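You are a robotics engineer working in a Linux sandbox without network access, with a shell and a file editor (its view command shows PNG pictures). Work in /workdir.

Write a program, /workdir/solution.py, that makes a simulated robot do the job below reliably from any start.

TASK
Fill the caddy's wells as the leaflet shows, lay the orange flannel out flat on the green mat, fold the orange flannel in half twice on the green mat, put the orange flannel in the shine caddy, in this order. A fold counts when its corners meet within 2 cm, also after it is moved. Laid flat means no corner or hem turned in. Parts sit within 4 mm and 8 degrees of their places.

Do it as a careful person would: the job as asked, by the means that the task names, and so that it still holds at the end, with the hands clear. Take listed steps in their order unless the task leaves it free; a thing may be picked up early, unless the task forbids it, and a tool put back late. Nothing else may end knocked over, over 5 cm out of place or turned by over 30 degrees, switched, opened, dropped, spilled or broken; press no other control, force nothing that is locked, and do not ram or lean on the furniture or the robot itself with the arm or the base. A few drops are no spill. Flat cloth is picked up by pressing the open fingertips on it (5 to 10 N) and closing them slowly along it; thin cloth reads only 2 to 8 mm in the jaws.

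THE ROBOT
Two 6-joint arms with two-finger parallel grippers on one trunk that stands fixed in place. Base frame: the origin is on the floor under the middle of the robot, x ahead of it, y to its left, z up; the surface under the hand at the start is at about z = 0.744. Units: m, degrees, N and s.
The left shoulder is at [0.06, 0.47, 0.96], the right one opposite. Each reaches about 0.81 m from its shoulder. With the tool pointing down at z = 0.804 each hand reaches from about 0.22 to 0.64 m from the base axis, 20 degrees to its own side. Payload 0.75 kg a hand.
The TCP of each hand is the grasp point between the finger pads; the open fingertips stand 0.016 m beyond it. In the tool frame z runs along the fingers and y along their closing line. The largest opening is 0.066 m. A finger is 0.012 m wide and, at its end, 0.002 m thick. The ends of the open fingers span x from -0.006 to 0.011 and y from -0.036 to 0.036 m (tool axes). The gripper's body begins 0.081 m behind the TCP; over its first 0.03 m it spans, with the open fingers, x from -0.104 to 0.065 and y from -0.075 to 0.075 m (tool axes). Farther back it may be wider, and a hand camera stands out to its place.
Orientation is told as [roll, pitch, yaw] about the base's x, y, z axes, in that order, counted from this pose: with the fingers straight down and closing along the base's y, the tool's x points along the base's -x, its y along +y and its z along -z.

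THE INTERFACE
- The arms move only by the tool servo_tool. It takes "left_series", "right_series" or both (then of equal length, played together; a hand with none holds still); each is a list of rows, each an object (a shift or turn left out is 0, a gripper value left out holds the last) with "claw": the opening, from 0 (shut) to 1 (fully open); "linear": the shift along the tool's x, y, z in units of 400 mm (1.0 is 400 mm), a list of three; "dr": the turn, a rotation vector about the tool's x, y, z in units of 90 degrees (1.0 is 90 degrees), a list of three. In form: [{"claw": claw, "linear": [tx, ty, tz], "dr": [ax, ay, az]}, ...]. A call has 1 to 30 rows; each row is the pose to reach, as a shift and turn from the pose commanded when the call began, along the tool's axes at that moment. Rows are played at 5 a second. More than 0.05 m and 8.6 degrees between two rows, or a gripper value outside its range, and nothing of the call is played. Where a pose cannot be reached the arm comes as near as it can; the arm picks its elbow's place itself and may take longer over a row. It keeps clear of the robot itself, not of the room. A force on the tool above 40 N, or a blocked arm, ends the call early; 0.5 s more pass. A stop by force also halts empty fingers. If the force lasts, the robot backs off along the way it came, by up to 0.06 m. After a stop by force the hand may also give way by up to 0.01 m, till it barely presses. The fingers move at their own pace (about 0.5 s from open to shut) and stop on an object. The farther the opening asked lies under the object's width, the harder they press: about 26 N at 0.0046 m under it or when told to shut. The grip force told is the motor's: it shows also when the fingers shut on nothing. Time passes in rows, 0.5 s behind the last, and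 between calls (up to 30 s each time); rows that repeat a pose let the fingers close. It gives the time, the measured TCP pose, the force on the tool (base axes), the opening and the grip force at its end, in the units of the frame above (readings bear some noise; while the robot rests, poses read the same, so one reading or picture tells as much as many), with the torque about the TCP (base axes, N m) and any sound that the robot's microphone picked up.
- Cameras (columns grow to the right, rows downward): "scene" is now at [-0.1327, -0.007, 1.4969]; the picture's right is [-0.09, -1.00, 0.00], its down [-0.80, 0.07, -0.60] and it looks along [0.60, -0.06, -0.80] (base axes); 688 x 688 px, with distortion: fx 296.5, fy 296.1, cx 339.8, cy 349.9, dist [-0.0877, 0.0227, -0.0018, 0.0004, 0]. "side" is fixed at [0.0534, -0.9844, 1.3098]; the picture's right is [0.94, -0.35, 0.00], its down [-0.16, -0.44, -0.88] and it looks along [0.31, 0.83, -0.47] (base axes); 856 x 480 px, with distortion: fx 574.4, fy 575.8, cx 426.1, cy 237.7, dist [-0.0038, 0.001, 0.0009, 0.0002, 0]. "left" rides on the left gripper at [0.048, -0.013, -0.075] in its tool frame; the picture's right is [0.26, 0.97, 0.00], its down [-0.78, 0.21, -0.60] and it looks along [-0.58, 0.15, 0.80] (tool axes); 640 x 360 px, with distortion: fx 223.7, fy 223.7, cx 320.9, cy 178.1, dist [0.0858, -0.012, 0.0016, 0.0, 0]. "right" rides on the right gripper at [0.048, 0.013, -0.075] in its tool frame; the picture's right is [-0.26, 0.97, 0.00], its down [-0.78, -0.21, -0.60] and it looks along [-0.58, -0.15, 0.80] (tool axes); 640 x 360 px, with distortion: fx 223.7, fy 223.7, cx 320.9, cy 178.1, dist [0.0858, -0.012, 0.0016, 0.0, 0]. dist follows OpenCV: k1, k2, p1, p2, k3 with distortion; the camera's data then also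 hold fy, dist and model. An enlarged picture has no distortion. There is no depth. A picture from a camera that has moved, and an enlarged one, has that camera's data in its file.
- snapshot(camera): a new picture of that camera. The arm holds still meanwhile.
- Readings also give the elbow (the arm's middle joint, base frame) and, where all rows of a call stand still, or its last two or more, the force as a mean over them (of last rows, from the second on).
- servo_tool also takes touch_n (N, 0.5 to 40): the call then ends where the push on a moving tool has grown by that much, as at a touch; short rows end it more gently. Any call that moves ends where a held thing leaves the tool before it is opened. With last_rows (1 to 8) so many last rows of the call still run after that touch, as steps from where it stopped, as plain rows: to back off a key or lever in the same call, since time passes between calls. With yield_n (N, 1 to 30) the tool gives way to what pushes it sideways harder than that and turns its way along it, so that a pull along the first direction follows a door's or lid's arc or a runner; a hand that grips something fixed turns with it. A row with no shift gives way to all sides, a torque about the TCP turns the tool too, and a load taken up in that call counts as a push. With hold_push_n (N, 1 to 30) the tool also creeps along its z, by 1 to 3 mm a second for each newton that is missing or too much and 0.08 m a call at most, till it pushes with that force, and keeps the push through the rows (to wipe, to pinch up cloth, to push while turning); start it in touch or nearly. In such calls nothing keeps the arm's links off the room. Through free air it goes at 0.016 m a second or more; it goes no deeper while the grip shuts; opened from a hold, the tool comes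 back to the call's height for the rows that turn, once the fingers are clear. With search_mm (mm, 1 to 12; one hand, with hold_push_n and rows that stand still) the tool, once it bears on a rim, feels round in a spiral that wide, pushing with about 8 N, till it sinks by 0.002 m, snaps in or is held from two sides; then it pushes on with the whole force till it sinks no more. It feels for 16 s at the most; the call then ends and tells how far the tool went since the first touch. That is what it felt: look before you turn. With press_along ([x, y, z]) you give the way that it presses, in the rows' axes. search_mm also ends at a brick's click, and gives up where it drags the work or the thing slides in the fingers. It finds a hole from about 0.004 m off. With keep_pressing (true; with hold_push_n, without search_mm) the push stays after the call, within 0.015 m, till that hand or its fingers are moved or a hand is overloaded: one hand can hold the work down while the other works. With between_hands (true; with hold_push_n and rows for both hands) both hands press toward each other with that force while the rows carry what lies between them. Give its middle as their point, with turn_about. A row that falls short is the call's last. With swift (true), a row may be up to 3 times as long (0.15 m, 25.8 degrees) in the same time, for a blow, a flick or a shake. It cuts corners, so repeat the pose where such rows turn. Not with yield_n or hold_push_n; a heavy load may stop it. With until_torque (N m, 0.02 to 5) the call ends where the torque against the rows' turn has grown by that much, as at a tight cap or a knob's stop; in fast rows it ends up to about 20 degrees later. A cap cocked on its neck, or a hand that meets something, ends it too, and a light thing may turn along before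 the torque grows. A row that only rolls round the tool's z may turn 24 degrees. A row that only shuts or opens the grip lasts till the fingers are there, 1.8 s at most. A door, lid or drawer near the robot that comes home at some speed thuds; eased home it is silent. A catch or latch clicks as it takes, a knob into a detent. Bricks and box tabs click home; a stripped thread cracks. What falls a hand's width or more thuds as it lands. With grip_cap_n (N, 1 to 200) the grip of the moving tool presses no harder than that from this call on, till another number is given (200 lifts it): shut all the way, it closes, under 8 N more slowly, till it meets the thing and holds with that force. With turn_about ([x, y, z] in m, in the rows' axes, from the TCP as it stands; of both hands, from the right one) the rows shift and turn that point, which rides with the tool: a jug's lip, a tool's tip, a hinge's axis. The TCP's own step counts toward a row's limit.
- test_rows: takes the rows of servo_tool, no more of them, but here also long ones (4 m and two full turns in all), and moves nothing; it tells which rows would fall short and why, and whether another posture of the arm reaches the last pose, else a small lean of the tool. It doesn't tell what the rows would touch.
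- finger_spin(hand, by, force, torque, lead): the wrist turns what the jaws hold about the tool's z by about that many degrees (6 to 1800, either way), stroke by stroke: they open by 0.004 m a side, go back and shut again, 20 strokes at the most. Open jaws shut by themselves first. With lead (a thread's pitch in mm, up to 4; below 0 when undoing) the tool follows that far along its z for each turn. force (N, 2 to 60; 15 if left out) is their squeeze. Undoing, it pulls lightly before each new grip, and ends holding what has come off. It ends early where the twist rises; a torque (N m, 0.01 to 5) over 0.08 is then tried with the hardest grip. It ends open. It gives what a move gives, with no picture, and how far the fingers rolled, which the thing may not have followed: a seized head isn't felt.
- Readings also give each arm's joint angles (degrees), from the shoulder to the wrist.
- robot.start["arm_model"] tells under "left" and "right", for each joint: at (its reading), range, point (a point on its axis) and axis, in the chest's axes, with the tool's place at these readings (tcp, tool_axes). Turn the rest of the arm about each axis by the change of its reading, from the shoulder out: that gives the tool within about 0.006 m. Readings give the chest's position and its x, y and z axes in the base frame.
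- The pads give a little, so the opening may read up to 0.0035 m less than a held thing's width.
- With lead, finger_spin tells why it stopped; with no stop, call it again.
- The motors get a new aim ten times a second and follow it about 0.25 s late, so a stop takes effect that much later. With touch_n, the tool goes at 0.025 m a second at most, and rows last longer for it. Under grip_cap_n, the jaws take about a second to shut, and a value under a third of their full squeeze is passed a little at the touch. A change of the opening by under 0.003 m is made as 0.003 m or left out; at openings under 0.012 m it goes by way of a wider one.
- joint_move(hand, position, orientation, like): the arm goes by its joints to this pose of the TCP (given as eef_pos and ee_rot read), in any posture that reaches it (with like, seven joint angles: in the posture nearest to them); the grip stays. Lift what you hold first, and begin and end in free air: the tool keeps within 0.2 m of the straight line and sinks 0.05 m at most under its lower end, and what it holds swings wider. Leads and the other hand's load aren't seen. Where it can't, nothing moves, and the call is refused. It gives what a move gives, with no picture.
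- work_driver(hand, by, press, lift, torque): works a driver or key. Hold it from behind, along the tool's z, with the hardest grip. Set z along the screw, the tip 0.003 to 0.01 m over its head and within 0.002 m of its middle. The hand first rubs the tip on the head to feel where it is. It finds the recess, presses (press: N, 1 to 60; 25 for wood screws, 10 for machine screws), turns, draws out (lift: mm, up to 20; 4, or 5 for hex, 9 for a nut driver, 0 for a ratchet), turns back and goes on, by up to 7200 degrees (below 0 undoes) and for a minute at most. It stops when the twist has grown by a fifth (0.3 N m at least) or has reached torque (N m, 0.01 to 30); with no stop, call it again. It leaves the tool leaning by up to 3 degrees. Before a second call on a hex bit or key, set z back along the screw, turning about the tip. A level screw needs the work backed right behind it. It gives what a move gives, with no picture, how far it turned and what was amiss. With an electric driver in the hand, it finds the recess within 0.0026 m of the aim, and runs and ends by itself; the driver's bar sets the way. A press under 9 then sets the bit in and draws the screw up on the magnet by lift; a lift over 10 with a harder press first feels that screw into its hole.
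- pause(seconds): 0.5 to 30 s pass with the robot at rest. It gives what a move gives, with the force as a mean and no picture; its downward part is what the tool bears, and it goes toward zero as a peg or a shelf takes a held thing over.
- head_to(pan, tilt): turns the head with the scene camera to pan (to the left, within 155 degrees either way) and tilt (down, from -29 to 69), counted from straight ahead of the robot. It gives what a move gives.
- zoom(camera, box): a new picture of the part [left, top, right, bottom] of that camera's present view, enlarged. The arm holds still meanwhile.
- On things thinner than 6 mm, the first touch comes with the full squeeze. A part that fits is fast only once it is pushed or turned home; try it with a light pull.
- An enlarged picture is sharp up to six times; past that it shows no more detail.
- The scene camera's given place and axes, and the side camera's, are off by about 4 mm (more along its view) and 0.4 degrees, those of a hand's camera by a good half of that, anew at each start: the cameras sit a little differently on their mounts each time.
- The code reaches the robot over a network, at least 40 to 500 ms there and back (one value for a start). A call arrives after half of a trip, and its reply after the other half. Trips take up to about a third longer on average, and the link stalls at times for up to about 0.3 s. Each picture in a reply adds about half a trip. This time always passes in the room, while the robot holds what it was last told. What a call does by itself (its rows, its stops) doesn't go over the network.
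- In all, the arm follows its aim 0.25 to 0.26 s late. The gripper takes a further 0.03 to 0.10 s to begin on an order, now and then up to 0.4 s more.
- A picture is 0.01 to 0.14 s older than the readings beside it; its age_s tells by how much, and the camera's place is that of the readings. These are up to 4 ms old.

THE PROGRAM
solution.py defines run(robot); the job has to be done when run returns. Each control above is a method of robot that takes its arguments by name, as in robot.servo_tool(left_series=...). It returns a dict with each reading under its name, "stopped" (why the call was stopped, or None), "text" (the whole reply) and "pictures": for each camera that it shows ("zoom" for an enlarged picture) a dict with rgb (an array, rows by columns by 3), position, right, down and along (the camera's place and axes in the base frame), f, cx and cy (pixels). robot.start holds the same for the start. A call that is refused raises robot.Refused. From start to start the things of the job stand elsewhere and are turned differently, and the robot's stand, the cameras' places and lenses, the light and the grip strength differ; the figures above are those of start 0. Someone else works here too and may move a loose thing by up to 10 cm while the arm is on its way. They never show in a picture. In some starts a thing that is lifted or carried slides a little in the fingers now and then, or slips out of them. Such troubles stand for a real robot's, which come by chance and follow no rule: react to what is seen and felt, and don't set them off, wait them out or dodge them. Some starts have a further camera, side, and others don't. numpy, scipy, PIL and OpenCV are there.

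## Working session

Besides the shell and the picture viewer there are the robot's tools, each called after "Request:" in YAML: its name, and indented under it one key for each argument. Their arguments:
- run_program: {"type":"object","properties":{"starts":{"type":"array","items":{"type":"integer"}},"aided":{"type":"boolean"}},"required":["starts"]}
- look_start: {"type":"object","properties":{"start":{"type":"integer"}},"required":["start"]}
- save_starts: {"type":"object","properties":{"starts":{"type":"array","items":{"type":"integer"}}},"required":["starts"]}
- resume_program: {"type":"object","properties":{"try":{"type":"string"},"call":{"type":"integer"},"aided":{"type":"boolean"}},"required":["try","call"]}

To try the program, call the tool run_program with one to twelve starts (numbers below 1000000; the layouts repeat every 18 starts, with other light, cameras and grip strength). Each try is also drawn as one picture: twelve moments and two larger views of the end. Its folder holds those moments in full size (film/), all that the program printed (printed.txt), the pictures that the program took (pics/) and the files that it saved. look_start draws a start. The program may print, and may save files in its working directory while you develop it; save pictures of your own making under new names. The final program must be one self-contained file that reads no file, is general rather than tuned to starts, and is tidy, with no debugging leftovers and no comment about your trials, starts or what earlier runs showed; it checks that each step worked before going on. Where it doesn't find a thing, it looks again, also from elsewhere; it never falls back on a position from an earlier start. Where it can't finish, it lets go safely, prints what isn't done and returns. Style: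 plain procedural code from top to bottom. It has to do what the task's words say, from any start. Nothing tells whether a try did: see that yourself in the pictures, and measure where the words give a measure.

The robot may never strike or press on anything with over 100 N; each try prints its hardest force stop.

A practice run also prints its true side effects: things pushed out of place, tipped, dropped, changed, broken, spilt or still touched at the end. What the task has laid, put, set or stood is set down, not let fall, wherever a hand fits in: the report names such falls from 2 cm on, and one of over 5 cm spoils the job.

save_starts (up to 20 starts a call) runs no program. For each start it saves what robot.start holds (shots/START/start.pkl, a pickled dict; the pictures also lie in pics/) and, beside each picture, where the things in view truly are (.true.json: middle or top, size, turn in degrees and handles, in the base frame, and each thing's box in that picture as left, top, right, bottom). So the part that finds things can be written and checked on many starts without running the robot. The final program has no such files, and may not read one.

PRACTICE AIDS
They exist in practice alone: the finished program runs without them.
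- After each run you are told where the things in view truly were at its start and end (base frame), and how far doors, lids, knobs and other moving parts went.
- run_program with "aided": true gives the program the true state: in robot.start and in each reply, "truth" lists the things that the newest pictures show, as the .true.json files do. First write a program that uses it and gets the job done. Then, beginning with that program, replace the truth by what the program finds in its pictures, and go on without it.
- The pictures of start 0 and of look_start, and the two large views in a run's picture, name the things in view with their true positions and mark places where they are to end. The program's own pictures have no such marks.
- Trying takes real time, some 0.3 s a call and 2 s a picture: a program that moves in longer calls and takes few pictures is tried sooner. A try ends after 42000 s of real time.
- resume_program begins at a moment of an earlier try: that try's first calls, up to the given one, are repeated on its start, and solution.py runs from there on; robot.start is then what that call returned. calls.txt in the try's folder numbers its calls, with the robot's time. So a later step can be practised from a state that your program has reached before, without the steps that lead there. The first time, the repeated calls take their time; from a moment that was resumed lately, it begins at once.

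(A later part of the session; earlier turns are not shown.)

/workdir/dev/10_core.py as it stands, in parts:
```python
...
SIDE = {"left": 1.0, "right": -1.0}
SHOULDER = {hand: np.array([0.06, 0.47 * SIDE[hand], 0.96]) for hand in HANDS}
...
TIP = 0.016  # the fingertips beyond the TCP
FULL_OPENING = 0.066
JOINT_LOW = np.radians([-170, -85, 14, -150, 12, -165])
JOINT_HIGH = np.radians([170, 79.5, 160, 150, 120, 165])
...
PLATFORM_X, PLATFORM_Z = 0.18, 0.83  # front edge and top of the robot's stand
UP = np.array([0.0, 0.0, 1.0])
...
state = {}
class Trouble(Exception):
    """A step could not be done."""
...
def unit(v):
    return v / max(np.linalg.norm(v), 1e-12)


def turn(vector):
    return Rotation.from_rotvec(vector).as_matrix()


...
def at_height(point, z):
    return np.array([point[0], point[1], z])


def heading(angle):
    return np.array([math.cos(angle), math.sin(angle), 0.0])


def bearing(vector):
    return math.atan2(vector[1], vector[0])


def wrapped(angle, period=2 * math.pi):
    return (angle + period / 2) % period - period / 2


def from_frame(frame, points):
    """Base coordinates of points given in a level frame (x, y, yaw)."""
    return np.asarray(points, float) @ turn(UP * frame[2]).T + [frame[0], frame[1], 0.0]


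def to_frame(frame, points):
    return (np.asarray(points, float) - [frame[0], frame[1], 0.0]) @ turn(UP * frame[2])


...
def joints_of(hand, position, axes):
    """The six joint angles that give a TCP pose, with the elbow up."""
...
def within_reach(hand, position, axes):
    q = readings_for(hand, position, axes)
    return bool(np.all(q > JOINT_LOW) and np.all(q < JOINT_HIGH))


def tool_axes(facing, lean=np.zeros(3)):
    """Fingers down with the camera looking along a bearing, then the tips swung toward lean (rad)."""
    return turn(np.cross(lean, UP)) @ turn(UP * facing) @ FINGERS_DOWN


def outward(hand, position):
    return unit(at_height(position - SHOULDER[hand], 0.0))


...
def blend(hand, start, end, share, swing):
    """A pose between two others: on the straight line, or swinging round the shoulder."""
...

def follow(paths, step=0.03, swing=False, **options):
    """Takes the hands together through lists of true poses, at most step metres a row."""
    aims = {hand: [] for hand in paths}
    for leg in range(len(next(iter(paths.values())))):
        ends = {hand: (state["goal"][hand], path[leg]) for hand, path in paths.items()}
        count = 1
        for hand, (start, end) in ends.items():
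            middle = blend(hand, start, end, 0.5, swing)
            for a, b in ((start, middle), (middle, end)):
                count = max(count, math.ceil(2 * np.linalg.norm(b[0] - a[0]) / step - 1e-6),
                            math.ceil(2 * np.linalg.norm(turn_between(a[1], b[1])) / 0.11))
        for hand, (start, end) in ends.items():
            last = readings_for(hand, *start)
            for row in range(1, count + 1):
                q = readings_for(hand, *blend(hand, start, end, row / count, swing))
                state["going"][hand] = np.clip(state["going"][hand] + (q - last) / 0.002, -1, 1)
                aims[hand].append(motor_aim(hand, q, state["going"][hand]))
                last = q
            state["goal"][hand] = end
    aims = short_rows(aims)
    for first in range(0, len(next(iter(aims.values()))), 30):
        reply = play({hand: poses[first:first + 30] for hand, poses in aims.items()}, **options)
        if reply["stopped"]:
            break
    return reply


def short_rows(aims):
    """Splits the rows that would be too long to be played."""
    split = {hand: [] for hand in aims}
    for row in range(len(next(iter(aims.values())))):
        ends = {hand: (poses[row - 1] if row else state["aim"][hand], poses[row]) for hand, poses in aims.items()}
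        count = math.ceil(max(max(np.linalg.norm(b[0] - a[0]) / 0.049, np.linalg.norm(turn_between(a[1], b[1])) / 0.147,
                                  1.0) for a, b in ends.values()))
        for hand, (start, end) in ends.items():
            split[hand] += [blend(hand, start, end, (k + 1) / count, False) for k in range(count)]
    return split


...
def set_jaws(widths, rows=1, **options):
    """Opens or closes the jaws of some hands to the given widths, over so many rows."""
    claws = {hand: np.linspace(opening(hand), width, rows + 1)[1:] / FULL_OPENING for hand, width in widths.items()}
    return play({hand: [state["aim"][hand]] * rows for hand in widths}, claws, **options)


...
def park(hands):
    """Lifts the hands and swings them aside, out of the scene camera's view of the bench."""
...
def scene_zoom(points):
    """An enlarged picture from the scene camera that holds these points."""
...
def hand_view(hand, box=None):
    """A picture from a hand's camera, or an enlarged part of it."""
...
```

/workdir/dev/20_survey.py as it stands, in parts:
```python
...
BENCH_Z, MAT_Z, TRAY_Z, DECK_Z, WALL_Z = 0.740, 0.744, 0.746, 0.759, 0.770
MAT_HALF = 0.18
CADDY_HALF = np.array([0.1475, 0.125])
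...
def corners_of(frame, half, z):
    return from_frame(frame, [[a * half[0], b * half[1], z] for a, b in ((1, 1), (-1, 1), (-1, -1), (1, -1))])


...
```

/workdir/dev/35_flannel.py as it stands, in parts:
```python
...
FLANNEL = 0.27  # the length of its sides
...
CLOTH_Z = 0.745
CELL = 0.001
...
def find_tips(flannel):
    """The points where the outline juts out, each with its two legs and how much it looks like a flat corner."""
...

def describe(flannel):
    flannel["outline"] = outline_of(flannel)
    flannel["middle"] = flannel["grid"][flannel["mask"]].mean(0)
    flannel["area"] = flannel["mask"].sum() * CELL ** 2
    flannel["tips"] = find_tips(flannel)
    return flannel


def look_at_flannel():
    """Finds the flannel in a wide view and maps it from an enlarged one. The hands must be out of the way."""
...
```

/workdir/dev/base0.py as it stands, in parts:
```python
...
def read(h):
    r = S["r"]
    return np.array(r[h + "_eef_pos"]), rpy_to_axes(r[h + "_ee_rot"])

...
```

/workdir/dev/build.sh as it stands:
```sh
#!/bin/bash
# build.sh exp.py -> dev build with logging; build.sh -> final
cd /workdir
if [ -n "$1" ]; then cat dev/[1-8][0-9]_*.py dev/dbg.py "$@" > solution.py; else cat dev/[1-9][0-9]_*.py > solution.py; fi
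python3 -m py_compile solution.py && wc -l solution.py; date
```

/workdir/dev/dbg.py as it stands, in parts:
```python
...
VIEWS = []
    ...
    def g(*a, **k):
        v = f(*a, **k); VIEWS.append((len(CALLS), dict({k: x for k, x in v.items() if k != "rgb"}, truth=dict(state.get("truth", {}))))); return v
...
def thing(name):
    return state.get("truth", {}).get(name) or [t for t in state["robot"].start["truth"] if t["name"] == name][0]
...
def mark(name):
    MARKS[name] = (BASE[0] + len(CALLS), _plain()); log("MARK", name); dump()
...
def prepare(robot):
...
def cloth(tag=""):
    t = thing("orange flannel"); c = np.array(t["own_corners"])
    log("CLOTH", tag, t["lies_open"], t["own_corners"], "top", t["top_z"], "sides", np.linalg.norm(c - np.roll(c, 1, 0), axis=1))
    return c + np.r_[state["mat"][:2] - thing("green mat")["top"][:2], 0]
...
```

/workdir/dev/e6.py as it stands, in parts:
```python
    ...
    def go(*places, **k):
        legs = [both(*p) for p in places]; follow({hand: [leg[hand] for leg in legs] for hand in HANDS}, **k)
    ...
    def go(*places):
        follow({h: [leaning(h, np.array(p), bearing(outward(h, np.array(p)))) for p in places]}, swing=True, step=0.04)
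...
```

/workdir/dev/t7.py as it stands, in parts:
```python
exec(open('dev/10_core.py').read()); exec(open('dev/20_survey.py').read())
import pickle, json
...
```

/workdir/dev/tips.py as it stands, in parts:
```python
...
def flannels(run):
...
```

View /workdir/pics/m.png

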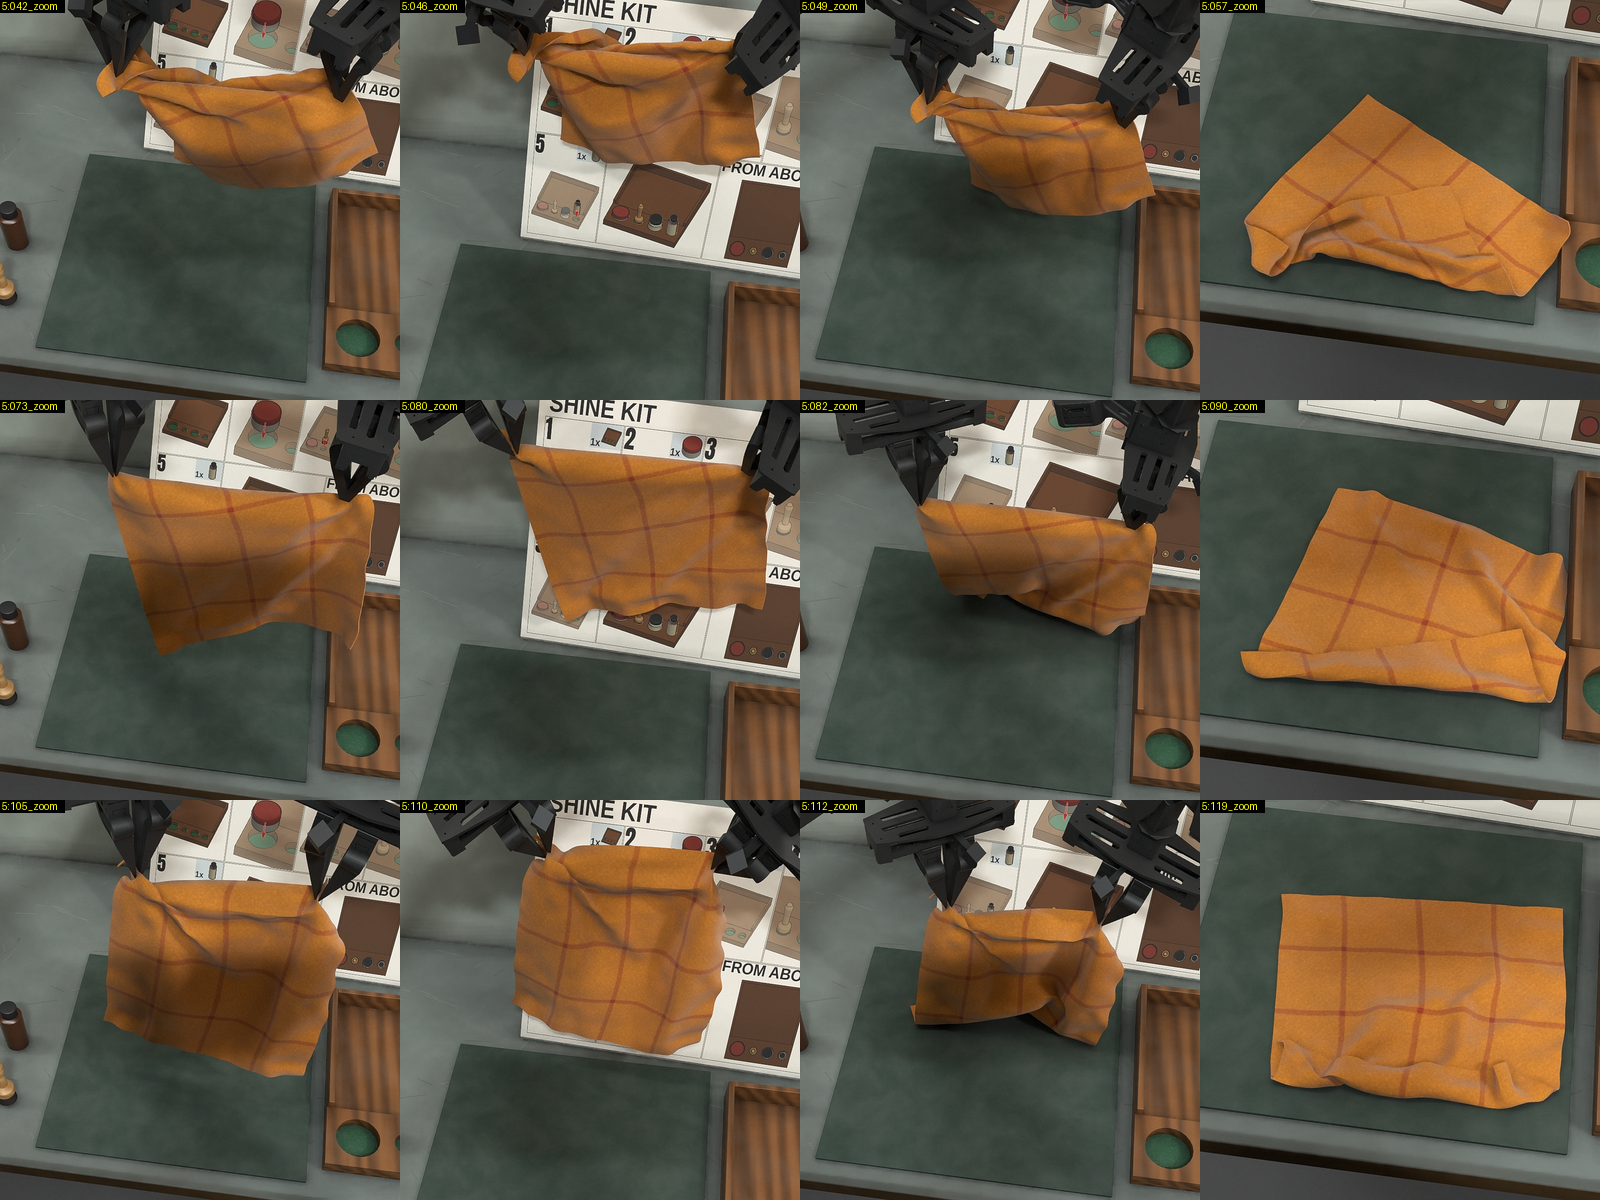

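```bash
cd /workdir && python3 - <<'E'
import re
s=open('dev/10_core.py').read()
s=s.replace('''def follow(paths, step=0.03, swing=False, **options):
    """Takes the hands together through lists of true poses, at most step metres a row."""''','''def follow(paths, step=0.03, swing=False, jaws=None, **options):
    """Takes the hands together through lists of true poses, at most step metres a row.

    With jaws, their opening changes evenly to that width on the way."""''')
s=s.replace('''    aims = short_rows(aims)
    for first in range(0, len(next(iter(aims.values()))), 30):
        reply = play({hand: poses[first:first + 30] for hand, poses in aims.items()}, **options)
''','''    aims = short_rows(aims)
    rows = len(next(iter(aims.values())))
    claws = {} if jaws is None else {hand: claw_ramp(hand, jaws, rows) for hand in aims}
    for first in range(0, rows, 30):
        reply = play({hand: poses[first:first + 30] for hand, poses in aims.items()},
                     {hand: ramp[first:first + 30] for hand, ramp in claws.items()}, **options)
''')
s=s.replace('''def short_rows(aims):''','''def claw_ramp(hand, width, rows):
    return np.linspace(opening(hand), width, rows + 1)[1:] / FULL_OPENING


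def short_rows(aims):''')
s=s.replace('''    claws = {hand: np.linspace(opening(hand), width, rows + 1)[1:] / FULL_OPENING for hand, width in widths.items()}
''','''    claws = {hand: claw_ramp(hand, width, rows) for hand, width in widths.items()}
''')
open('dev/10_core.py','w').write(s)
s=open('dev/35_flannel.py').read()
s=s.replace('''def describe(flannel):''','''def fit_box(outline):
    """The corners where the four straight sides of an outline meet: far left, near left, near right, far right."""
    yaw = wrapped(math.radians(cv2.minAreaRect(outline[:, :2].astype(np.float32))[2]), math.pi / 2)
    local = to_frame((0, 0, yaw), outline)
    low, high = local.min(0), local.max(0)
    sides = []
    for axis, bound in ((0, high), (1, high), (0, low), (1, low)):
        share = (local[:, 1 - axis] - low[1 - axis]) / (high - low)[1 - axis]
        side = outline[(np.abs(local[:, axis] - bound[axis]) < 0.4 * (high - low)[axis]) & (np.abs(share - 0.5) < 0.36)]
        if len(side) < 10:
            return from_frame((0, 0, yaw), [[high[0], high[1], CLOTH_Z], [low[0], high[1], CLOTH_Z],
                                            [low[0], low[1], CLOTH_Z], [high[0], low[1], CLOTH_Z]])
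        dx, dy, x, y = cv2.fitLine(side[:, :2].astype(np.float32) / CELL, cv2.DIST_HUBER, 0, 0.01, 0.01).ravel()
        sides.append(np.cross([x * CELL, y * CELL, 1.0], [dx, dy, 0.0]))
    meets = np.cross(sides, np.roll(sides, -1, 0))
    return np.c_[meets[:, :2] / meets[:, 2:], [CLOTH_Z] * 4]


def describe(flannel):''')
s=s.replace('''    flannel["tips"] = find_tips(flannel)
''','''    flannel["tips"] = find_tips(flannel)
    flannel["box"] = box = fit_box(flannel["outline"])
    flannel["sides"] = np.linalg.norm(box - np.roll(box, 1, 0), axis=1)
    flannel["gaps"] = np.linalg.norm(flannel["outline"] - box[:, None], axis=2).min(1)
''')
open('dev/35_flannel.py','w').write(s)
E
cat > dev/40_cloth.py <<'E'


# ---------------------------------------------------------------- handling cloth

FINGERTIP = np.array([0.003, 0.0, TIP])  # midway between the ends of the fingers, in tool axes
PINCH_WIDTH = 0.045
# Points that enclose the gripper's body and its camera, in tool axes.
HAND_HULL = np.array([[x, y, z] for x in (-0.104, 0.065) for y in (-0.075, 0.075) for z in (-0.081, -0.111)]
                     + [[0.07, y, -0.06] for y in (-0.035, 0.035)])


def tips_at(point, axes):
    return point - axes @ FINGERTIP, axes


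def tips_of(hand):
    position, axes = hand_pose(hand)
    return position + axes @ FINGERTIP


def shifted(pose, shift):
    return pose[0] + shift, pose[1]


def level(vector):
    return unit(at_height(vector, 0.0))


def surface_at(point):
    if np.all(np.abs(to_frame(state["caddy"], point)[:2]) < CADDY_HALF):
        return at_height(point, TRAY_Z)
    return at_height(point, MAT_Z if np.all(np.abs(to_frame(state["mat"], point)[:2]) < MAT_HALF + 0.01) else BENCH_Z)


def is_free(hand, position, axes):
    """Whether a pose is within reach, with a little to spare, and clear of the robot's stand and the leaflet."""
    hull = position + HAND_HULL @ axes.T
    beyond = to_frame(state["mat"], hull)[:, 0] - MAT_HALF - 0.5 * (hull[:, 2] - BENCH_Z)
    return bool(not np.any((hull[:, 0] < PLATFORM_X + 0.005) & (hull[:, 2] < PLATFORM_Z + 0.005))
                and not np.any((beyond > 0) & (hull[:, 2] < 1.03) & (hull[:, 1] < state["mat"][1] + 0.13))
                and within_reach(hand, position + 0.012 * outward(hand, position) - 0.01 * UP, axes))


def leaning(hand, point, facing, toward, leans):
    """The first free pose with the fingertips at a point, among those that lean toward a direction by these degrees."""
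    for lean in leans:
        pose = tips_at(point, tool_axes(facing, math.radians(lean) * toward))
        if is_free(hand, *pose):
            return pose
    return None


def carrying(hand, point, facing, least=0):
    """A free pose with the fingertips at a point, or as near it as there is one, leaning no more than it must."""
    home = at_height(SHOULDER[hand] + 0.35 * heading(-0.7 * SIDE[hand]), max(point[2], 0.9))
    for share in np.linspace(0, 1, 41):
        place = point + share * (home - point)
        pose = (leaning(hand, place, facing, outward(hand, place), range(least, 85, 3))
                or leaning(hand, place, facing, -heading(0), range(3, 31, 3)))
        if pose is not None:
            return pose
    raise Trouble("a place is out of reach")


def grip_at(hand, point, inward, width=PINCH_WIDTH, slack=60):
    """A grip that sets one fingertip on a point of the cloth and the other outward of it, or None."""
    best = None
    for offset in sorted(range(-slack, slack + 1, 15), key=abs):
        closing = turn(UP * math.radians(offset)) @ inward
        for way in (1, -1):
            facing = bearing(closing) + way * math.pi / 2
            roll = wrapped(facing - bearing(outward(hand, point)))
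            cost = abs(offset) / 60 + (roll / 4) ** 2
            if abs(roll) < 2.2 and (best is None or cost < best["cost"]):
                pose = leaning(hand, surface_at(point) - closing * width / 2, facing, heading(facing),
                               sorted(range(-45, 46, 3), key=abs))
                cost += math.inf if pose is None else (math.acos(min(-pose[1][2, 2], 1.0)) / 0.7) ** 2
                if cost < (math.inf if best is None else best["cost"]):
                    best = {"pose": pose, "point": point, "closing": closing, "way": way, "width": width, "cost": cost}
    return best


def facing_for(grip, closing):
    """Which way the hand of a grip faces when its jaws close along a direction."""
    return bearing(closing) + grip["way"] * math.pi / 2


def apart(poses):
    """Whether the two hands are clear of each other in these poses."""
    hulls = [poses[hand][0] + HAND_HULL @ poses[hand][1].T for hand in HANDS]
    return any((hulls[0] @ heading(angle)).min() > (hulls[1] @ heading(angle)).max() for angle in np.arange(0, 3.2, 0.2))


def approach(poses, height=0.09):
    """Brings hands from where they are to a height over their poses, keeping well above the bench."""
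    paths = {}
    for hand, pose in poses.items():
        above = shifted(pose, height * UP)
        on_way = blend(hand, state["goal"][hand], above, 0.6, True)
        paths[hand] = [(at_height(on_way[0], max(on_way[0][2], 0.93)), on_way[1]), above]
    follow(paths, step=0.045, swing=True)


def holding(hands):
    return [hand for hand in hands if opening(hand) > 0.0006]


def pinch(grips, push=6.0):
    """Presses the open fingertips down and closes them along the cloth, the outer one toward the inner one."""
    set_jaws({hand: grip["width"] for hand, grip in grips.items()})
    approach({hand: grip["pose"] for hand, grip in grips.items()})
    follow({hand: [shifted(grip["pose"], 0.012 * UP)] for hand, grip in grips.items()}, step=0.025)
    follow({hand: [grip["pose"]] for hand, grip in grips.items()}, step=0.006)
    play({hand: [state["aim"][hand]] * 3 for hand in grips}, hold_push_n=push)
    peek(grips, "push")
    shut = {hand: shifted(grip["pose"], grip["closing"] * grip["width"] / 2) for hand, grip in grips.items()}
    follow({hand: [pose] for hand, pose in shut.items()}, step=0.0025, jaws=0.0, hold_push_n=push)
    peek(grips, "shut")
    set_jaws({hand: 0.0 for hand in grips})
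    follow({hand: [shifted(pose, 0.025 * UP + 0.008 * grips[hand]["closing"])] for hand, pose in shut.items()},
           step=0.012)
    set_jaws({hand: 0.0 for hand in grips})
    for hand in grips:
        reset_aim(hand)
    peek(grips, "up")
    return len(holding(grips)) == len(grips)


def lay_off(ways):
    """Opens the jaws at the bench and strokes the held ends flat, each hand moving off in its direction."""
    poses = {hand: state["goal"][hand] for hand in ways}
    follow({hand: [shifted(poses[hand], 0.015 * way + STYLE["rise"] * UP)] for hand, way in ways.items()}, step=0.004, jaws=0.03)
    peek(ways, "opened")
    follow({hand: [shifted(poses[hand], 0.045 * way + (STYLE["rise"] + 0.004) * UP)] for hand, way in ways.items()}, step=0.01)
    peek(ways, "swept")
    follow({hand: [shifted(poses[hand], 0.045 * way + 0.09 * UP)] for hand, way in ways.items()})


def give_up_grips(grips):
    """Lowers what the hands have just pinched and lets it go."""
    follow({hand: [shifted(grip["pose"], grip["closing"] * grip["width"] / 2 + 0.003 * UP)]
            for hand, grip in grips.items()}, step=0.012)
    lay_off({hand: -grip["closing"] for hand, grip in grips.items()})


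# ---------------------------------------------------------------- laying the flannel flat

def work_place():
    """The frame on the mat where the flannel is laid: as near the middle between the arms as the mat allows."""
    wanted = to_frame(state["mat"], [0.40, 0.0, 0.0])
    return np.r_[from_frame(state["mat"], np.clip(wanted, -0.033, 0.033))[:2], state["mat"][2]]


def grip_on_tip(hand, tip):
    depth = STYLE["depth"] if tip["corner"] > 0.3 else 0.036
    return grip_at(hand, tip["point"] + depth * tip["inward"], tip["inward"])


def drag_out(flannel):
    """Lifts the flannel by one end and trails it across the mat, so that it lies long with a corner at the far end."""
    options = [(tip["corner"] - 0.3 * grip["cost"] - 2 * np.linalg.norm(grip["point"] - SHOULDER[hand]), hand, grip)
               for hand in HANDS for tip in flannel["tips"] for grip in [grip_on_tip(hand, tip)] if grip]
    if not options:
        raise Trouble("the flannel is out of reach")
    _, hand, grip = max(options, key=lambda option: option[0])
    if not pinch({hand: grip}):
        return give_up_grips({hand: grip})
    place, side = work_place(), SIDE[hand]
    end = 0.19 if hand == "left" else 0.13
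    points = [at_height(grip["point"], 0.86), at_height(0.6 * grip["point"] + 0.4 * place, 1.06)] + list(from_frame(
        place, [[-0.03, side * (end - back), z] for back, z in ((0.33, 1.10), (0.28, 1.04), (0.15, 0.9), (0.03, 0.78),
                                                                (0.0, MAT_Z + 0.003))]))
    facings = [bearing(outward(hand, point)) for point in points]
    facings[0] = facing_for(grip, grip["closing"])
    follow({hand: [carrying(hand, point, facing) for point, facing in zip(points, facings)]}, swing=True, step=0.04)
    lay_off({hand: side * heading(place[2] + math.pi / 2)})


def best_pair(flannel):
    """Grips for both hands on the two tips that seem most like neighbouring corners, or None."""
    options = {hand: [(tip, grip) for tip in flannel["tips"] for grip in [grip_on_tip(hand, tip)] if grip]
               for hand in HANDS}
    trailing = work_place()[0] + 0.06
    best, found = -math.inf, None
    for a, left in options["left"]:
        for b, right in options["right"]:
            gap, span = left["point"] - right["point"], np.linalg.norm(a["point"] - b["point"])
            if np.linalg.norm(gap) > 0.14 and gap[1] > -0.02 and apart({"left": left["pose"], "right": right["pose"]}):
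                sure = [tip["corner"] + 0.2 * (tip["point"][0] > trailing) for tip in (a, b)]
                score = (sum(sure) + 3 * min(span, FLANNEL) - 0.15 * (left["cost"] + right["cost"])
                         - 15 * max(span - FLANNEL - 0.015, 0) * min(sure))
                if score > best:
                    best, found = score, {"left": dict(left, tip=a), "right": dict(right, tip=b)}
    return found


def span_between_hands():
    return np.linalg.norm(tips_of("left") - tips_of("right"))


def pull_taut():
    """Lets the hands creep apart in turn until the cloth between them holds them back."""
    for hand in HANDS * 2:
        before = span_between_hands()
        away = SIDE[hand] * level(tips_of("left") - tips_of("right"))
        play({hand: [state["aim"][hand]] * 10}, hold_push_n=3, press_along=(state["aim"][hand][1].T @ away).tolist())
        take_stock(hand)
        reset_aim(hand)
        log("STRETCH", before, span_between_hands(), opening("left"), opening("right"))
        if span_between_hands() < before + 0.018 or span_between_hands() > 0.30:
            break


def spread(grips):
    """Hangs the flannel between both hands and lays it down toward the robot."""
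    if not pinch(grips):
        return give_up_grips(grips)
    place, gap = work_place(), grips["left"]["point"] - grips["right"]["point"]
    ahead = unit(np.cross(gap, UP))
    turned_over = sum(grip["tip"]["inward"] @ ahead for grip in grips.values()) < 0
    inward = {hand: heading(place[2] - SIDE[hand] * math.pi / 4) for hand in HANDS}
    facings = {hand: facing_for(grips[hand], -inward[hand] if turned_over else inward[hand]) for hand in HANDS}
    log("TURNED", turned_over)

    def poses(x, z, half):
        middle = max(0.0, half - 0.16 - to_frame(state["mat"], place)[1])
        for least in range(0, 46, 5):
            both = {hand: carrying(hand, from_frame(place, [x, middle + SIDE[hand] * half, z]), facings[hand], least)
                    for hand in HANDS}
            if apart(both):
                break
        return both

    def carry(points, half, **options):
        legs = [poses(x, z, half) for x, z in points]
        follow({hand: [leg[hand] for leg in legs] for hand in HANDS}, **options)

    follow({hand: [shifted(state["goal"][hand], 0.08 * UP)] for hand in HANDS})
    carry([(0.0, 1.05)], np.linalg.norm(gap) / 2)
    if min(grip["tip"]["corner"] for grip in grips.values()) < 0.4 or np.linalg.norm(gap) < FLANNEL - 0.06:
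        pull_taut()
        half = span_between_hands() / 2 - 0.003
    else:
        half = np.linalg.norm(gap) / 2
    end = 0.02 - FLANNEL / 2
    carry([(end + 0.29, 1.03)], half)
    peek(grips, "hang")
    carry([(end + 0.28, 0.99), (end + 0.20, 0.915), (end + 0.11, 0.835), (end + 0.035, 0.77)], half, step=0.025)
    carry([(end, MAT_Z + 0.002)], half, step=0.012)
    peek(grips, "laid")
    lay_off({hand: -inward[hand] for hand in HANDS})


# ---------------------------------------------------------------- folding

def fold_over(grips, targets, inwards):
    """Carries pinched edges over in an arc to their targets, from which the folded cloth runs inward."""
    paths = {}
    for hand, grip in grips.items():
        start, end = surface_at(grip["point"]), targets[hand]
        first = facing_for(grip, grip["closing"])
        swing = wrapped(facing_for(grip, -inwards[hand]) - first)
        height = STYLE["apex"] * np.linalg.norm(end - start) / 2
        paths[hand] = [carrying(hand, start + share * (end - start) + rise * height * UP, first + swing * share)
                       for share, rise in ((0.2, 0.52), (0.4, 0.93), (0.5, 1.0), (0.6, 0.93), (0.8, 0.5), (0.93, 0.2),
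                                           (1.0, 0.0))]
    follow({hand: path[:3] for hand, path in paths.items()}, step=0.018)
    peek(grips, "apex")
    follow({hand: path[3:] for hand, path in paths.items()}, step=0.015)
    peek(grips, "laid")
    lay_off({hand: -inwards[hand] for hand in grips})


def diagonal(box, corner):
    return unit(unit(box[corner - 1] - box[corner]) + unit(box[(corner + 1) % 4] - box[corner]))


def first_fold(flannel):
    """Brings the far corners onto the near ones."""
    box, depth = flannel["box"], STYLE["depth"]
    pairs = {"left": (0, 1), "right": (3, 2)}
    grips = {hand: grip_at(hand, box[far] + depth * diagonal(box, far), diagonal(box, far))
             for hand, (far, _) in pairs.items()}
    if not pinch(grips):
        return give_up_grips(grips)
    inwards = {hand: diagonal(box, near) for hand, (_, near) in pairs.items()}
    fold_over(grips, {hand: at_height(box[near] + depth * inwards[hand], MAT_Z + 0.004)
                      for hand, (_, near) in pairs.items()}, inwards)
    return True


def second_fold(flannel):
    """Brings one short end onto the other, with the hand on that side."""
    box, depth = flannel["box"], STYLE["depth2"]
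    ends = {"left": (box[0] + box[1]) / 2, "right": (box[2] + box[3]) / 2}
    hand, other = min((HANDS, HANDS[::-1]), key=lambda order: np.linalg.norm(ends[order[1]] - SHOULDER[order[0]]))
    along = unit(ends[other] - ends[hand])
    grips = {hand: grip_at(hand, ends[hand] + depth * along, along)}
    if not pinch(grips):
        return give_up_grips(grips)
    fold_over(grips, {hand: at_height(ends[other] - depth * along, MAT_Z + 0.007)}, {hand: -along})
    return True
E
cat >> dev/dbg.py <<'E'
STYLE = {"depth": 0.028, "depth2": 0.025, "rise": 0.002, "apex": 0.8}
PEEK = set()
def peek(hands, tag):
    for hand in hands:
        if tag in ("push", "shut", "up", "laid", "opened", "swept"):
            r = state["readings"]; g = state["goal"][hand]
            log("  ", tag, hand, tips_of(hand), "miss", np.round((hand_pose(hand)[0] - g[0]) * 1000, 1), "lean %.0f" % math.degrees(math.acos(min(-g[1][2, 2], 1))), "Fz", r[hand + "_wrist_force"][2], "w", r[hand + "_grip_width"], r[hand + "_finger_force"])
        if tag in PEEK and tag not in ("hang", "apex"): hand_view(hand, (200, 110, 440, 270)); VIEWS[-1][1]["tag"] = tag + " " + hand
    if tag in PEEK and tag in ("hang", "apex"):
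        m = np.mean([tips_of(h) for h in hands], 0) - (0.1 if tag == "hang" else 0.05) * UP
        scene_zoom(corners_of([m[0], m[1], 0], (0.2, 0.2), m[2])); VIEWS[-1][1]["tag"] = tag; cloth(tag)
E
cat > dev/e7.py <<'E'

def seen(tag):
    f = look_at_flannel(); VIEWS[-1][1]["tag"] = tag
    c = cloth("%s area %.3f sides %s gaps %s" % (tag, f["area"] / FLANNEL ** 2, np.round(f["sides"] * 1000), np.round(f["gaps"] * 1000))); mark(tag)
    return f, c

@guarded
def run(robot):
    prepare(robot)
    rng = np.random.default_rng(int(state["lens"]["f"] * 100))
    for k in range(8):
        flannel, c = seen("look%d" % k)
        STYLE.update(depth=rng.choice([0.022, 0.03, 0.038]), rise=rng.choice([0.0, 0.005]), apex=rng.choice([0.7, 0.9]), depth2=rng.choice([0.02, 0.03]))
        log("STYLE", STYLE)
        PEEK.clear()
        if flannel["area"] > 0.7 * FLANNEL ** 2: PEEK.update(["up", "laid", "swept", "apex"])
        if thing("orange flannel")["lies_open"] > 0.95 and flannel["gaps"].max() < 0.012:
            ok = first_fold(flannel); park(HANDS)
            flannel, c = seen("fold1")
            if ok:
                second_fold(flannel); park(HANDS); seen("fold2")
            break
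        if k == 7 or state["readings"]["clock"] > 330: break
        pair = best_pair(flannel) if k else None
        if pair is None: drag_out(flannel)
        else:
            log("PAIR", [(np.round(g["tip"]["point"][:2], 3), round(g["tip"]["corner"], 2), round(float(np.linalg.norm(c[:, :2] - g["tip"]["point"][:2], axis=1).min()), 3), round(g["cost"], 2)) for g in pair.values()])
            spread(pair)
        park(HANDS)
E
cat > dev/sim.py <<'E'
# kinematic dry run of the cloth code on recorded flannels
exec(open('dev/tips.py').read().split("if __name__")[0])
import time
STYLE = {"depth": 0.028, "depth2": 0.025, "rise": 0.002, "apex": 0.8}
def log(*a): pass
def peek(*a): pass
TRACE=[]
def play(aims, claws=None, **o):
    for h,p in aims.items():
        for pose in p:
            q=joints_of(h,*pose); TRACE.append((h,q,pose))
        state['aim'][h]=p[-1]
    return {'stopped':None}
def hand_pose(h): return state['goal'][h]
def opening(h): return 0.002
def reset_aim(h): pass
def take_stock(h): pass
for run in sys.argv[1:]:
    for f in flannels(run):
        park(HANDS); TRACE.clear(); t=time.time()
        pair=best_pair(f); t1=time.time()-t
        if pair is None or abs(f['middle'][1]-state['mat'][1])>.2: drag_out(f); w='drag'
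        else: spread(pair); w='spread'
        park(HANDS)
        out=[]
        for h in HANDS:
            q=np.array([x[1] for x in TRACE if x[0]==h]); out.append((np.degrees(np.abs(np.diff(q,axis=0)).max(0)).round(),np.degrees(q[:,5].min()).round(),np.degrees(q[:,5].max()).round(), int(((q<JOINT_LOW-.06)|(q>JOINT_HIGH+.06)).any(1).sum())))
        print(run[-7:],w,'%.1f %.1f'%(t1,time.time()-t),len(TRACE),out, f['sides'].round(3), f['gaps'].round(3))
E
python3 dev/sim.py runs/008_start{1,3,5,7,9,12,14,16} | sed 's/array//g;s/np.float64//g'
```

```text
_start1 drag 0.3 0.7 127 [(([6., 6., 6., 2., 8., 5.]), (-59.0), (9.0), 0), (([0., 1., 2., 0., 2., 0.]), (1.0), (1.0), 0)] [0.185 0.258 0.18  0.13 ] [0.042 0.034 0.008 0.023]
_start3 drag 0.6 1.3 128 [(([ 6.,  6., 12.,  0.,  7.,  9.]), (-83.0), (3.0), 0), (([0., 1., 3., 0., 3., 0.]), (-3.0), (-3.0), 0)] [0.158 0.256 0.176 0.136] [0.045 0.022 0.018 0.004]
_start3 drag 0.3 0.6 120 [(([0., 2., 3., 0., 3., 0.]), (-1.0), (-1.0), 0), (([ 6.,  6., 12.,  1.,  8.,  6.]), (-8.0), (57.0), 0)] [0.169 0.124 0.158 0.205] [0.001 0.033 0.005 0.058]
_start3 drag 0.2 0.5 122 [(([0., 2., 3., 0., 3., 0.]), (-1.0), (-1.0), 0), (([ 6.,  6., 12.,  1.,  8.,  6.]), (-8.0), (69.0), 0)] [0.151 0.191 0.132 0.101] [0.029 0.04  0.001 0.007]
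_start3 drag 0.5 1.0 119 [(([0., 2., 3., 0., 3., 0.]), (-1.0), (-1.0), 0), (([ 6.,  6., 12.,  0.,  8.,  6.]), (-8.0), (55.0), 0)] [0.138 0.148 0.173 0.1  ] [0.003 0.031 0.005 0.022]
_start3 drag 0.5 1.0 119 [(([0., 2., 3., 0., 3., 0.]), (-1.0), (-1.0), 0), (([ 6.,  6., 12.,  0.,  8.,  6.]), (-8.0), (55.0), 0)] [0.137 0.149 0.173 0.099] [0.003 0.032 0.006 0.021]
_start3 drag 0.5 1.1 119 [(([0., 2., 3., 0., 3., 0.]), (-1.0), (-1.0), 0), (([ 6.,  6., 12.,  0.,  8.,  6.]), (-8.0), (55.0), 0)] [0.137 0.149 0.174 0.1  ] [0.003 0.032 0.005 0.022]
_start5 drag 0.4 0.9 118 [(([6., 5., 9., 0., 7., 8.]), (-64.0), (7.0), 0), (([0., 2., 3., 0., 3., 0.]), (6.0), (6.0), 0)] [0.156 0.198 0.229 0.154] [0.024 0.032 0.036 0.018]
_start5 spread 0.5 0.7 278 [(([ 6.,  8., 14.,  2., 10.,  7.]), (-32.0), (104.0), 0), (([ 6.,  6., 11.,  2.,  8.,  7.]), (-92.0), (48.0), 1)] [0.316 0.216 0.242 0.229] [0.106 0.001 0.078 0.003]
_start5 spread 0.4 0.6 308 [(([6., 5., 9., 1., 6., 5.]), (1.0), (105.0), 0), (([6., 5., 9., 1., 6., 7.]), (-58.0), (110.0), 0)] [0.368 0.263 0.421 0.018] [0.002 0.044 0.081 0.098]
_start5 spread 0.5 0.8 264 [(([ 6.,  8., 17.,  1., 11.,  6.]), (1.0), (104.0), 0), (([6., 6., 9., 1., 8., 6.]), (-92.0), (6.0), 0)] [0.29  0.252 0.234 0.177] [0.011 0.002 0.004 0.046]
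_start5 spread 0.3 0.5 252 [(([ 6.,  6., 10.,  1.,  6.,  6.]), (1.0), (105.0), 0), (([6., 5., 7., 1., 5., 6.]), (-93.0), (6.0), 0)] [0.275 0.217 0.256 0.233] [0.002 0.003 0.02  0.004]
_start7 drag 0.6 1.3 130 [(([ 6.,  6., 13.,  1.,  8.,  8.]), (1.0), (57.0), 0), (([0., 1., 3., 0., 3., 0.]), (-1.0), (-1.0), 0)] [0.173 0.15  0.152 0.207] [0.017 0.019 0.018 0.023]
_start7 drag 0.4 0.9 115 [(([0., 2., 3., 0., 3., 0.]), (1.0), (1.0), 0), (([6., 5., 9., 1., 7., 5.]), (-8.0), (42.0), 0)] [0.136 0.124 0.174 0.145] [0.006 0.024 0.021 0.034]
_start7 drag 0.2 0.5 123 [(([0., 2., 3., 0., 3., 0.]), (1.0), (1.0), 0), (([6., 5., 9., 1., 7., 6.]), (-8.0), (87.0), 0)] [0.143 0.149 0.09  0.204] [0.007 0.02  0.002 0.069]
_start7 drag 0.5 1.0 112 [(([0., 2., 3., 0., 3., 0.]), (1.0), (1.0), 0), (([ 6.,  5., 10.,  1.,  7.,  4.]), (-8.0), (25.0), 0)] [0.267 0.092 0.151 0.163] [0.003 0.029 0.    0.086]
_start7 drag 0.5 1.0 112 [(([0., 2., 3., 0., 3., 0.]), (1.0), (1.0), 0), (([ 6.,  5., 10.,  1.,  7.,  4.]), (-8.0), (25.0), 0)] [0.275 0.09  0.151 0.172] [0.002 0.029 0.    0.093]
_start7 drag 0.5 1.0 112 [(([0., 2., 3., 0., 3., 0.]), (1.0), (1.0), 0), (([ 6.,  5., 10.,  1.,  7.,  4.]), (-8.0), (25.0), 0)] [0.268 0.091 0.147 0.167] [0.003 0.028 0.002 0.086]
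_start9 drag 0.4 0.9 119 [(([ 6.,  5., 10.,  0.,  7.,  8.]), (-73.0), (5.0), 0), (([0., 2., 3., 0., 3., 0.]), (6.0), (6.0), 0)] [0.165 0.231 0.173 0.154] [0.03  0.031 0.016 0.024]
_start9 drag 0.4 0.8 129 [(([0., 1., 3., 0., 3., 0.]), (-3.0), (-3.0), 0), (([ 6.,  6., 10.,  4.,  8.,  5.]), (-5.0), (47.0), 0)] [0.091 0.136 0.187 0.155] [0.004 0.001 0.031 0.001]
_start9 drag 0.4 1.0 127 [(([0., 1., 3., 0., 3., 0.]), (-3.0), (-3.0), 0), (([ 6.,  6., 10.,  4.,  9.,  4.]), (-5.0), (18.0), 0)] [0.099 0.145 0.19  0.133] [0.    0.034 0.02  0.001]
_start9 drag 0.5 1.1 113 [(([ 6.,  5., 12.,  0.,  7.,  3.]), (-17.0), (5.0), 0), (([0., 2., 3., 0., 3., 0.]), (6.0), (6.0), 0)] [0.149 0.132 0.124 0.163] [0.011 0.017 0.002 0.021]
_start9 drag 0.5 1.1 112 [(([ 6.,  5., 10.,  0.,  7.,  2.]), (-3.0), (7.0), 0), (([0., 2., 3., 0., 3., 0.]), (6.0), (6.0), 0)] [0.096 0.093 0.194 0.122] [0.001 0.004 0.024 0.006]
_start9 drag 0.4 0.8 112 [(([ 6.,  5., 10.,  0.,  7.,  2.]), (-3.0), (7.0), 0), (([0., 2., 3., 0., 3., 0.]), (6.0), (6.0), 0)] [0.095 0.092 0.193 0.123] [0.001 0.003 0.025 0.006]
_start9 drag 0.4 0.9 112 [(([ 6.,  5., 10.,  0.,  7.,  2.]), (-3.0), (7.0), 0), (([0., 2., 3., 0., 3., 0.]), (6.0), (6.0), 0)] [0.095 0.093 0.192 0.122] [0.002 0.004 0.024 0.006]
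start12 drag 0.3 0.8 136 [(([ 6.,  7., 16.,  1.,  9.,  7.]), (-5.0), (77.0), 0), (([0., 2., 3., 0., 3., 0.]), (-6.0), (-6.0), 0)] [0.16  0.179 0.199 0.128] [0.022 0.028 0.004 0.023]
start12 drag 0.2 0.6 124 [(([0., 1., 3., 0., 3., 0.]), (-5.0), (-5.0), 0), (([ 7.,  5., 11.,  0.,  8.,  6.]), (-9.0), (71.0), 0)] [0.22  0.125 0.134 0.131] [0.033 0.001 0.018 0.027]
start12 drag 0.2 0.5 126 [(([0., 1., 3., 0., 3., 0.]), (-5.0), (-5.0), 0), (([ 6.,  5., 13.,  0.,  9.,  6.]), (-46.0), (-4.0), 0)] [0.152 0.121 0.148 0.117] [0.009 0.026 0.004 0.018]
start12 drag 0.2 0.5 126 [(([0., 1., 3., 0., 3., 0.]), (-5.0), (-5.0), 0), (([ 6.,  5., 11.,  0.,  8.,  7.]), (-54.0), (-4.0), 0)] [0.152 0.121 0.148 0.117] [0.009 0.027 0.004 0.018]
start12 drag 0.2 0.5 126 [(([0., 1., 3., 0., 3., 0.]), (-5.0), (-5.0), 0), (([ 6.,  5., 13.,  0.,  9.,  6.]), (-46.0), (-4.0), 0)] [0.152 0.121 0.148 0.117] [0.009 0.027 0.004 0.018]
start14 drag 0.3 0.8 114 [(([6., 5., 9., 0., 7., 3.]), (-21.0), (6.0), 0), (([0., 2., 3., 0., 3., 0.]), (-3.0), (-3.0), 0)] [0.171 0.18  0.197 0.192] [0.022 0.027 0.032 0.036]
start14 spread 0.3 0.4 276 [(([6., 4., 7., 1., 5., 4.]), (-0.0), (101.0), 0), (([ 7.,  6., 13.,  1.,  8.,  7.]), (-5.0), (106.0), 0)] [0.252 0.181 0.296 0.199] [0.001 0.065 0.002 0.088]
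start14 spread 0.2 0.5 274 [(([ 6., 11., 24.,  3., 19.,  6.]), (-0.0), (101.0), 0), (([ 6.,  6., 10.,  2.,  8.,  7.]), (-99.0), (51.0), 0)] [0.249 0.311 0.076 0.265] [0.021 0.048 0.003 0.001]
start14 spread 0.2 0.4 320 [(([6., 5., 9., 1., 5., 5.]), (-0.0), (101.0), 0), (([  7.,   5.,  10.,   1.,   6., 354.]), (-177.0), (177.0), 4)] [0.255 0.007 0.306 0.279] [0.032 0.025 0.008 0.025]
start16 drag 0.8 1.6 123 [(([ 6.,  6., 13.,  1.,  8.,  8.]), (-77.0), (2.0), 0), (([0., 2., 3., 0., 3., 0.]), (0.0), (0.0), 0)] [0.174 0.134 0.148 0.24 ] [0.013 0.004 0.028 0.027]
start16 spread 0.4 0.6 284 [(([ 6.,  5., 11.,  1.,  7.,  7.]), (-3.0), (102.0), 0), (([ 6.,  6., 12.,  1.,  7.,  7.]), (-104.0), (72.0), 0)] [0.193 0.116 0.285 0.247] [0.005 0.002 0.106 0.001]
start16 spread 0.4 0.7 282 [(([6., 5., 7., 2., 5., 9.]), (-6.0), (100.0), 0), (([6., 5., 6., 2., 5., 9.]), (-102.0), (51.0), 0)] [0.32  0.261 0.2   0.195] [0.006 0.003 0.    0.058]
start16 spread 0.4 0.6 262 [(([6., 6., 9., 2., 5., 8.]), (-3.0), (101.0), 0), (([6., 5., 8., 2., 6., 8.]), (-103.0), (0.0), 0)] [0.278 0.238 0.267 0.218] [0.01  0.014 0.002 0.003]
start16 spread 0.2 0.4 264 [(([6., 6., 9., 2., 5., 9.]), (-5.0), (100.0), 0), (([6., 5., 8., 2., 5., 9.]), (-103.0), (4.0), 0)] [0.277 0.242 0.264 0.224] [0.009 0.003 0.008 0.013]
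```

```bash
cd /workdir && python3 - <<'E'
s=open('dev/40_cloth.py').read()
s=s.replace('''    log("TURNED", turned_over)
''','''    for hand, grip in grips.items():
        first = facing_for(grip, grip["closing"])
        if abs(wrapped(first - bearing(outward(hand, place))) + wrapped(facings[hand] - first)) > 2.6:
            facings[hand] += math.pi
    log("TURNED", turned_over)
''')
open('dev/40_cloth.py','w').write(s)
E
python3 dev/sim.py runs/008_start14 | sed 's/array//g;s/np.float64//g' | cut -c1-200; dev/build.sh dev/_cache.py dev/e7.py
```

```text
start14 drag 0.3 0.7 114 [(([6., 5., 9., 0., 7., 3.]), (-21.0), (6.0), 0), (([0., 2., 3., 0., 3., 0.]), (-3.0), (-3.0), 0)] [0.171 0.18  0.197 0.192] [0.022 0.027 0.032 0.036]
start14 spread 0.2 0.3 276 [(([6., 4., 7., 1., 5., 4.]), (-0.0), (101.0), 0), (([ 7.,  6., 13.,  1.,  8.,  7.]), (-5.0), (106.0), 0)] [0.252 0.181 0.296 0.199] [0.001 0.065 0.002 0.088]
start14 spread 0.2 0.5 274 [(([ 6., 11., 24.,  3., 19.,  6.]), (-0.0), (101.0), 0), (([ 6.,  6., 10.,  2.,  8.,  7.]), (-99.0), (51.0), 0)] [0.249 0.311 0.076 0.265] [0.021 0.048 0.003 0.001]
start14 spread 0.1 0.3 270 [(([ 6., 11., 24.,  3., 19.,  7.]), (-0.0), (101.0), 0), (([ 6.,  6., 10.,  1.,  8.,  6.]), (-99.0), (-3.0), 0)] [0.255 0.007 0.306 0.279] [0.032 0.025 0.008 0.025]
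1326 solution.py
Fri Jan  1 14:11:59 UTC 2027
```

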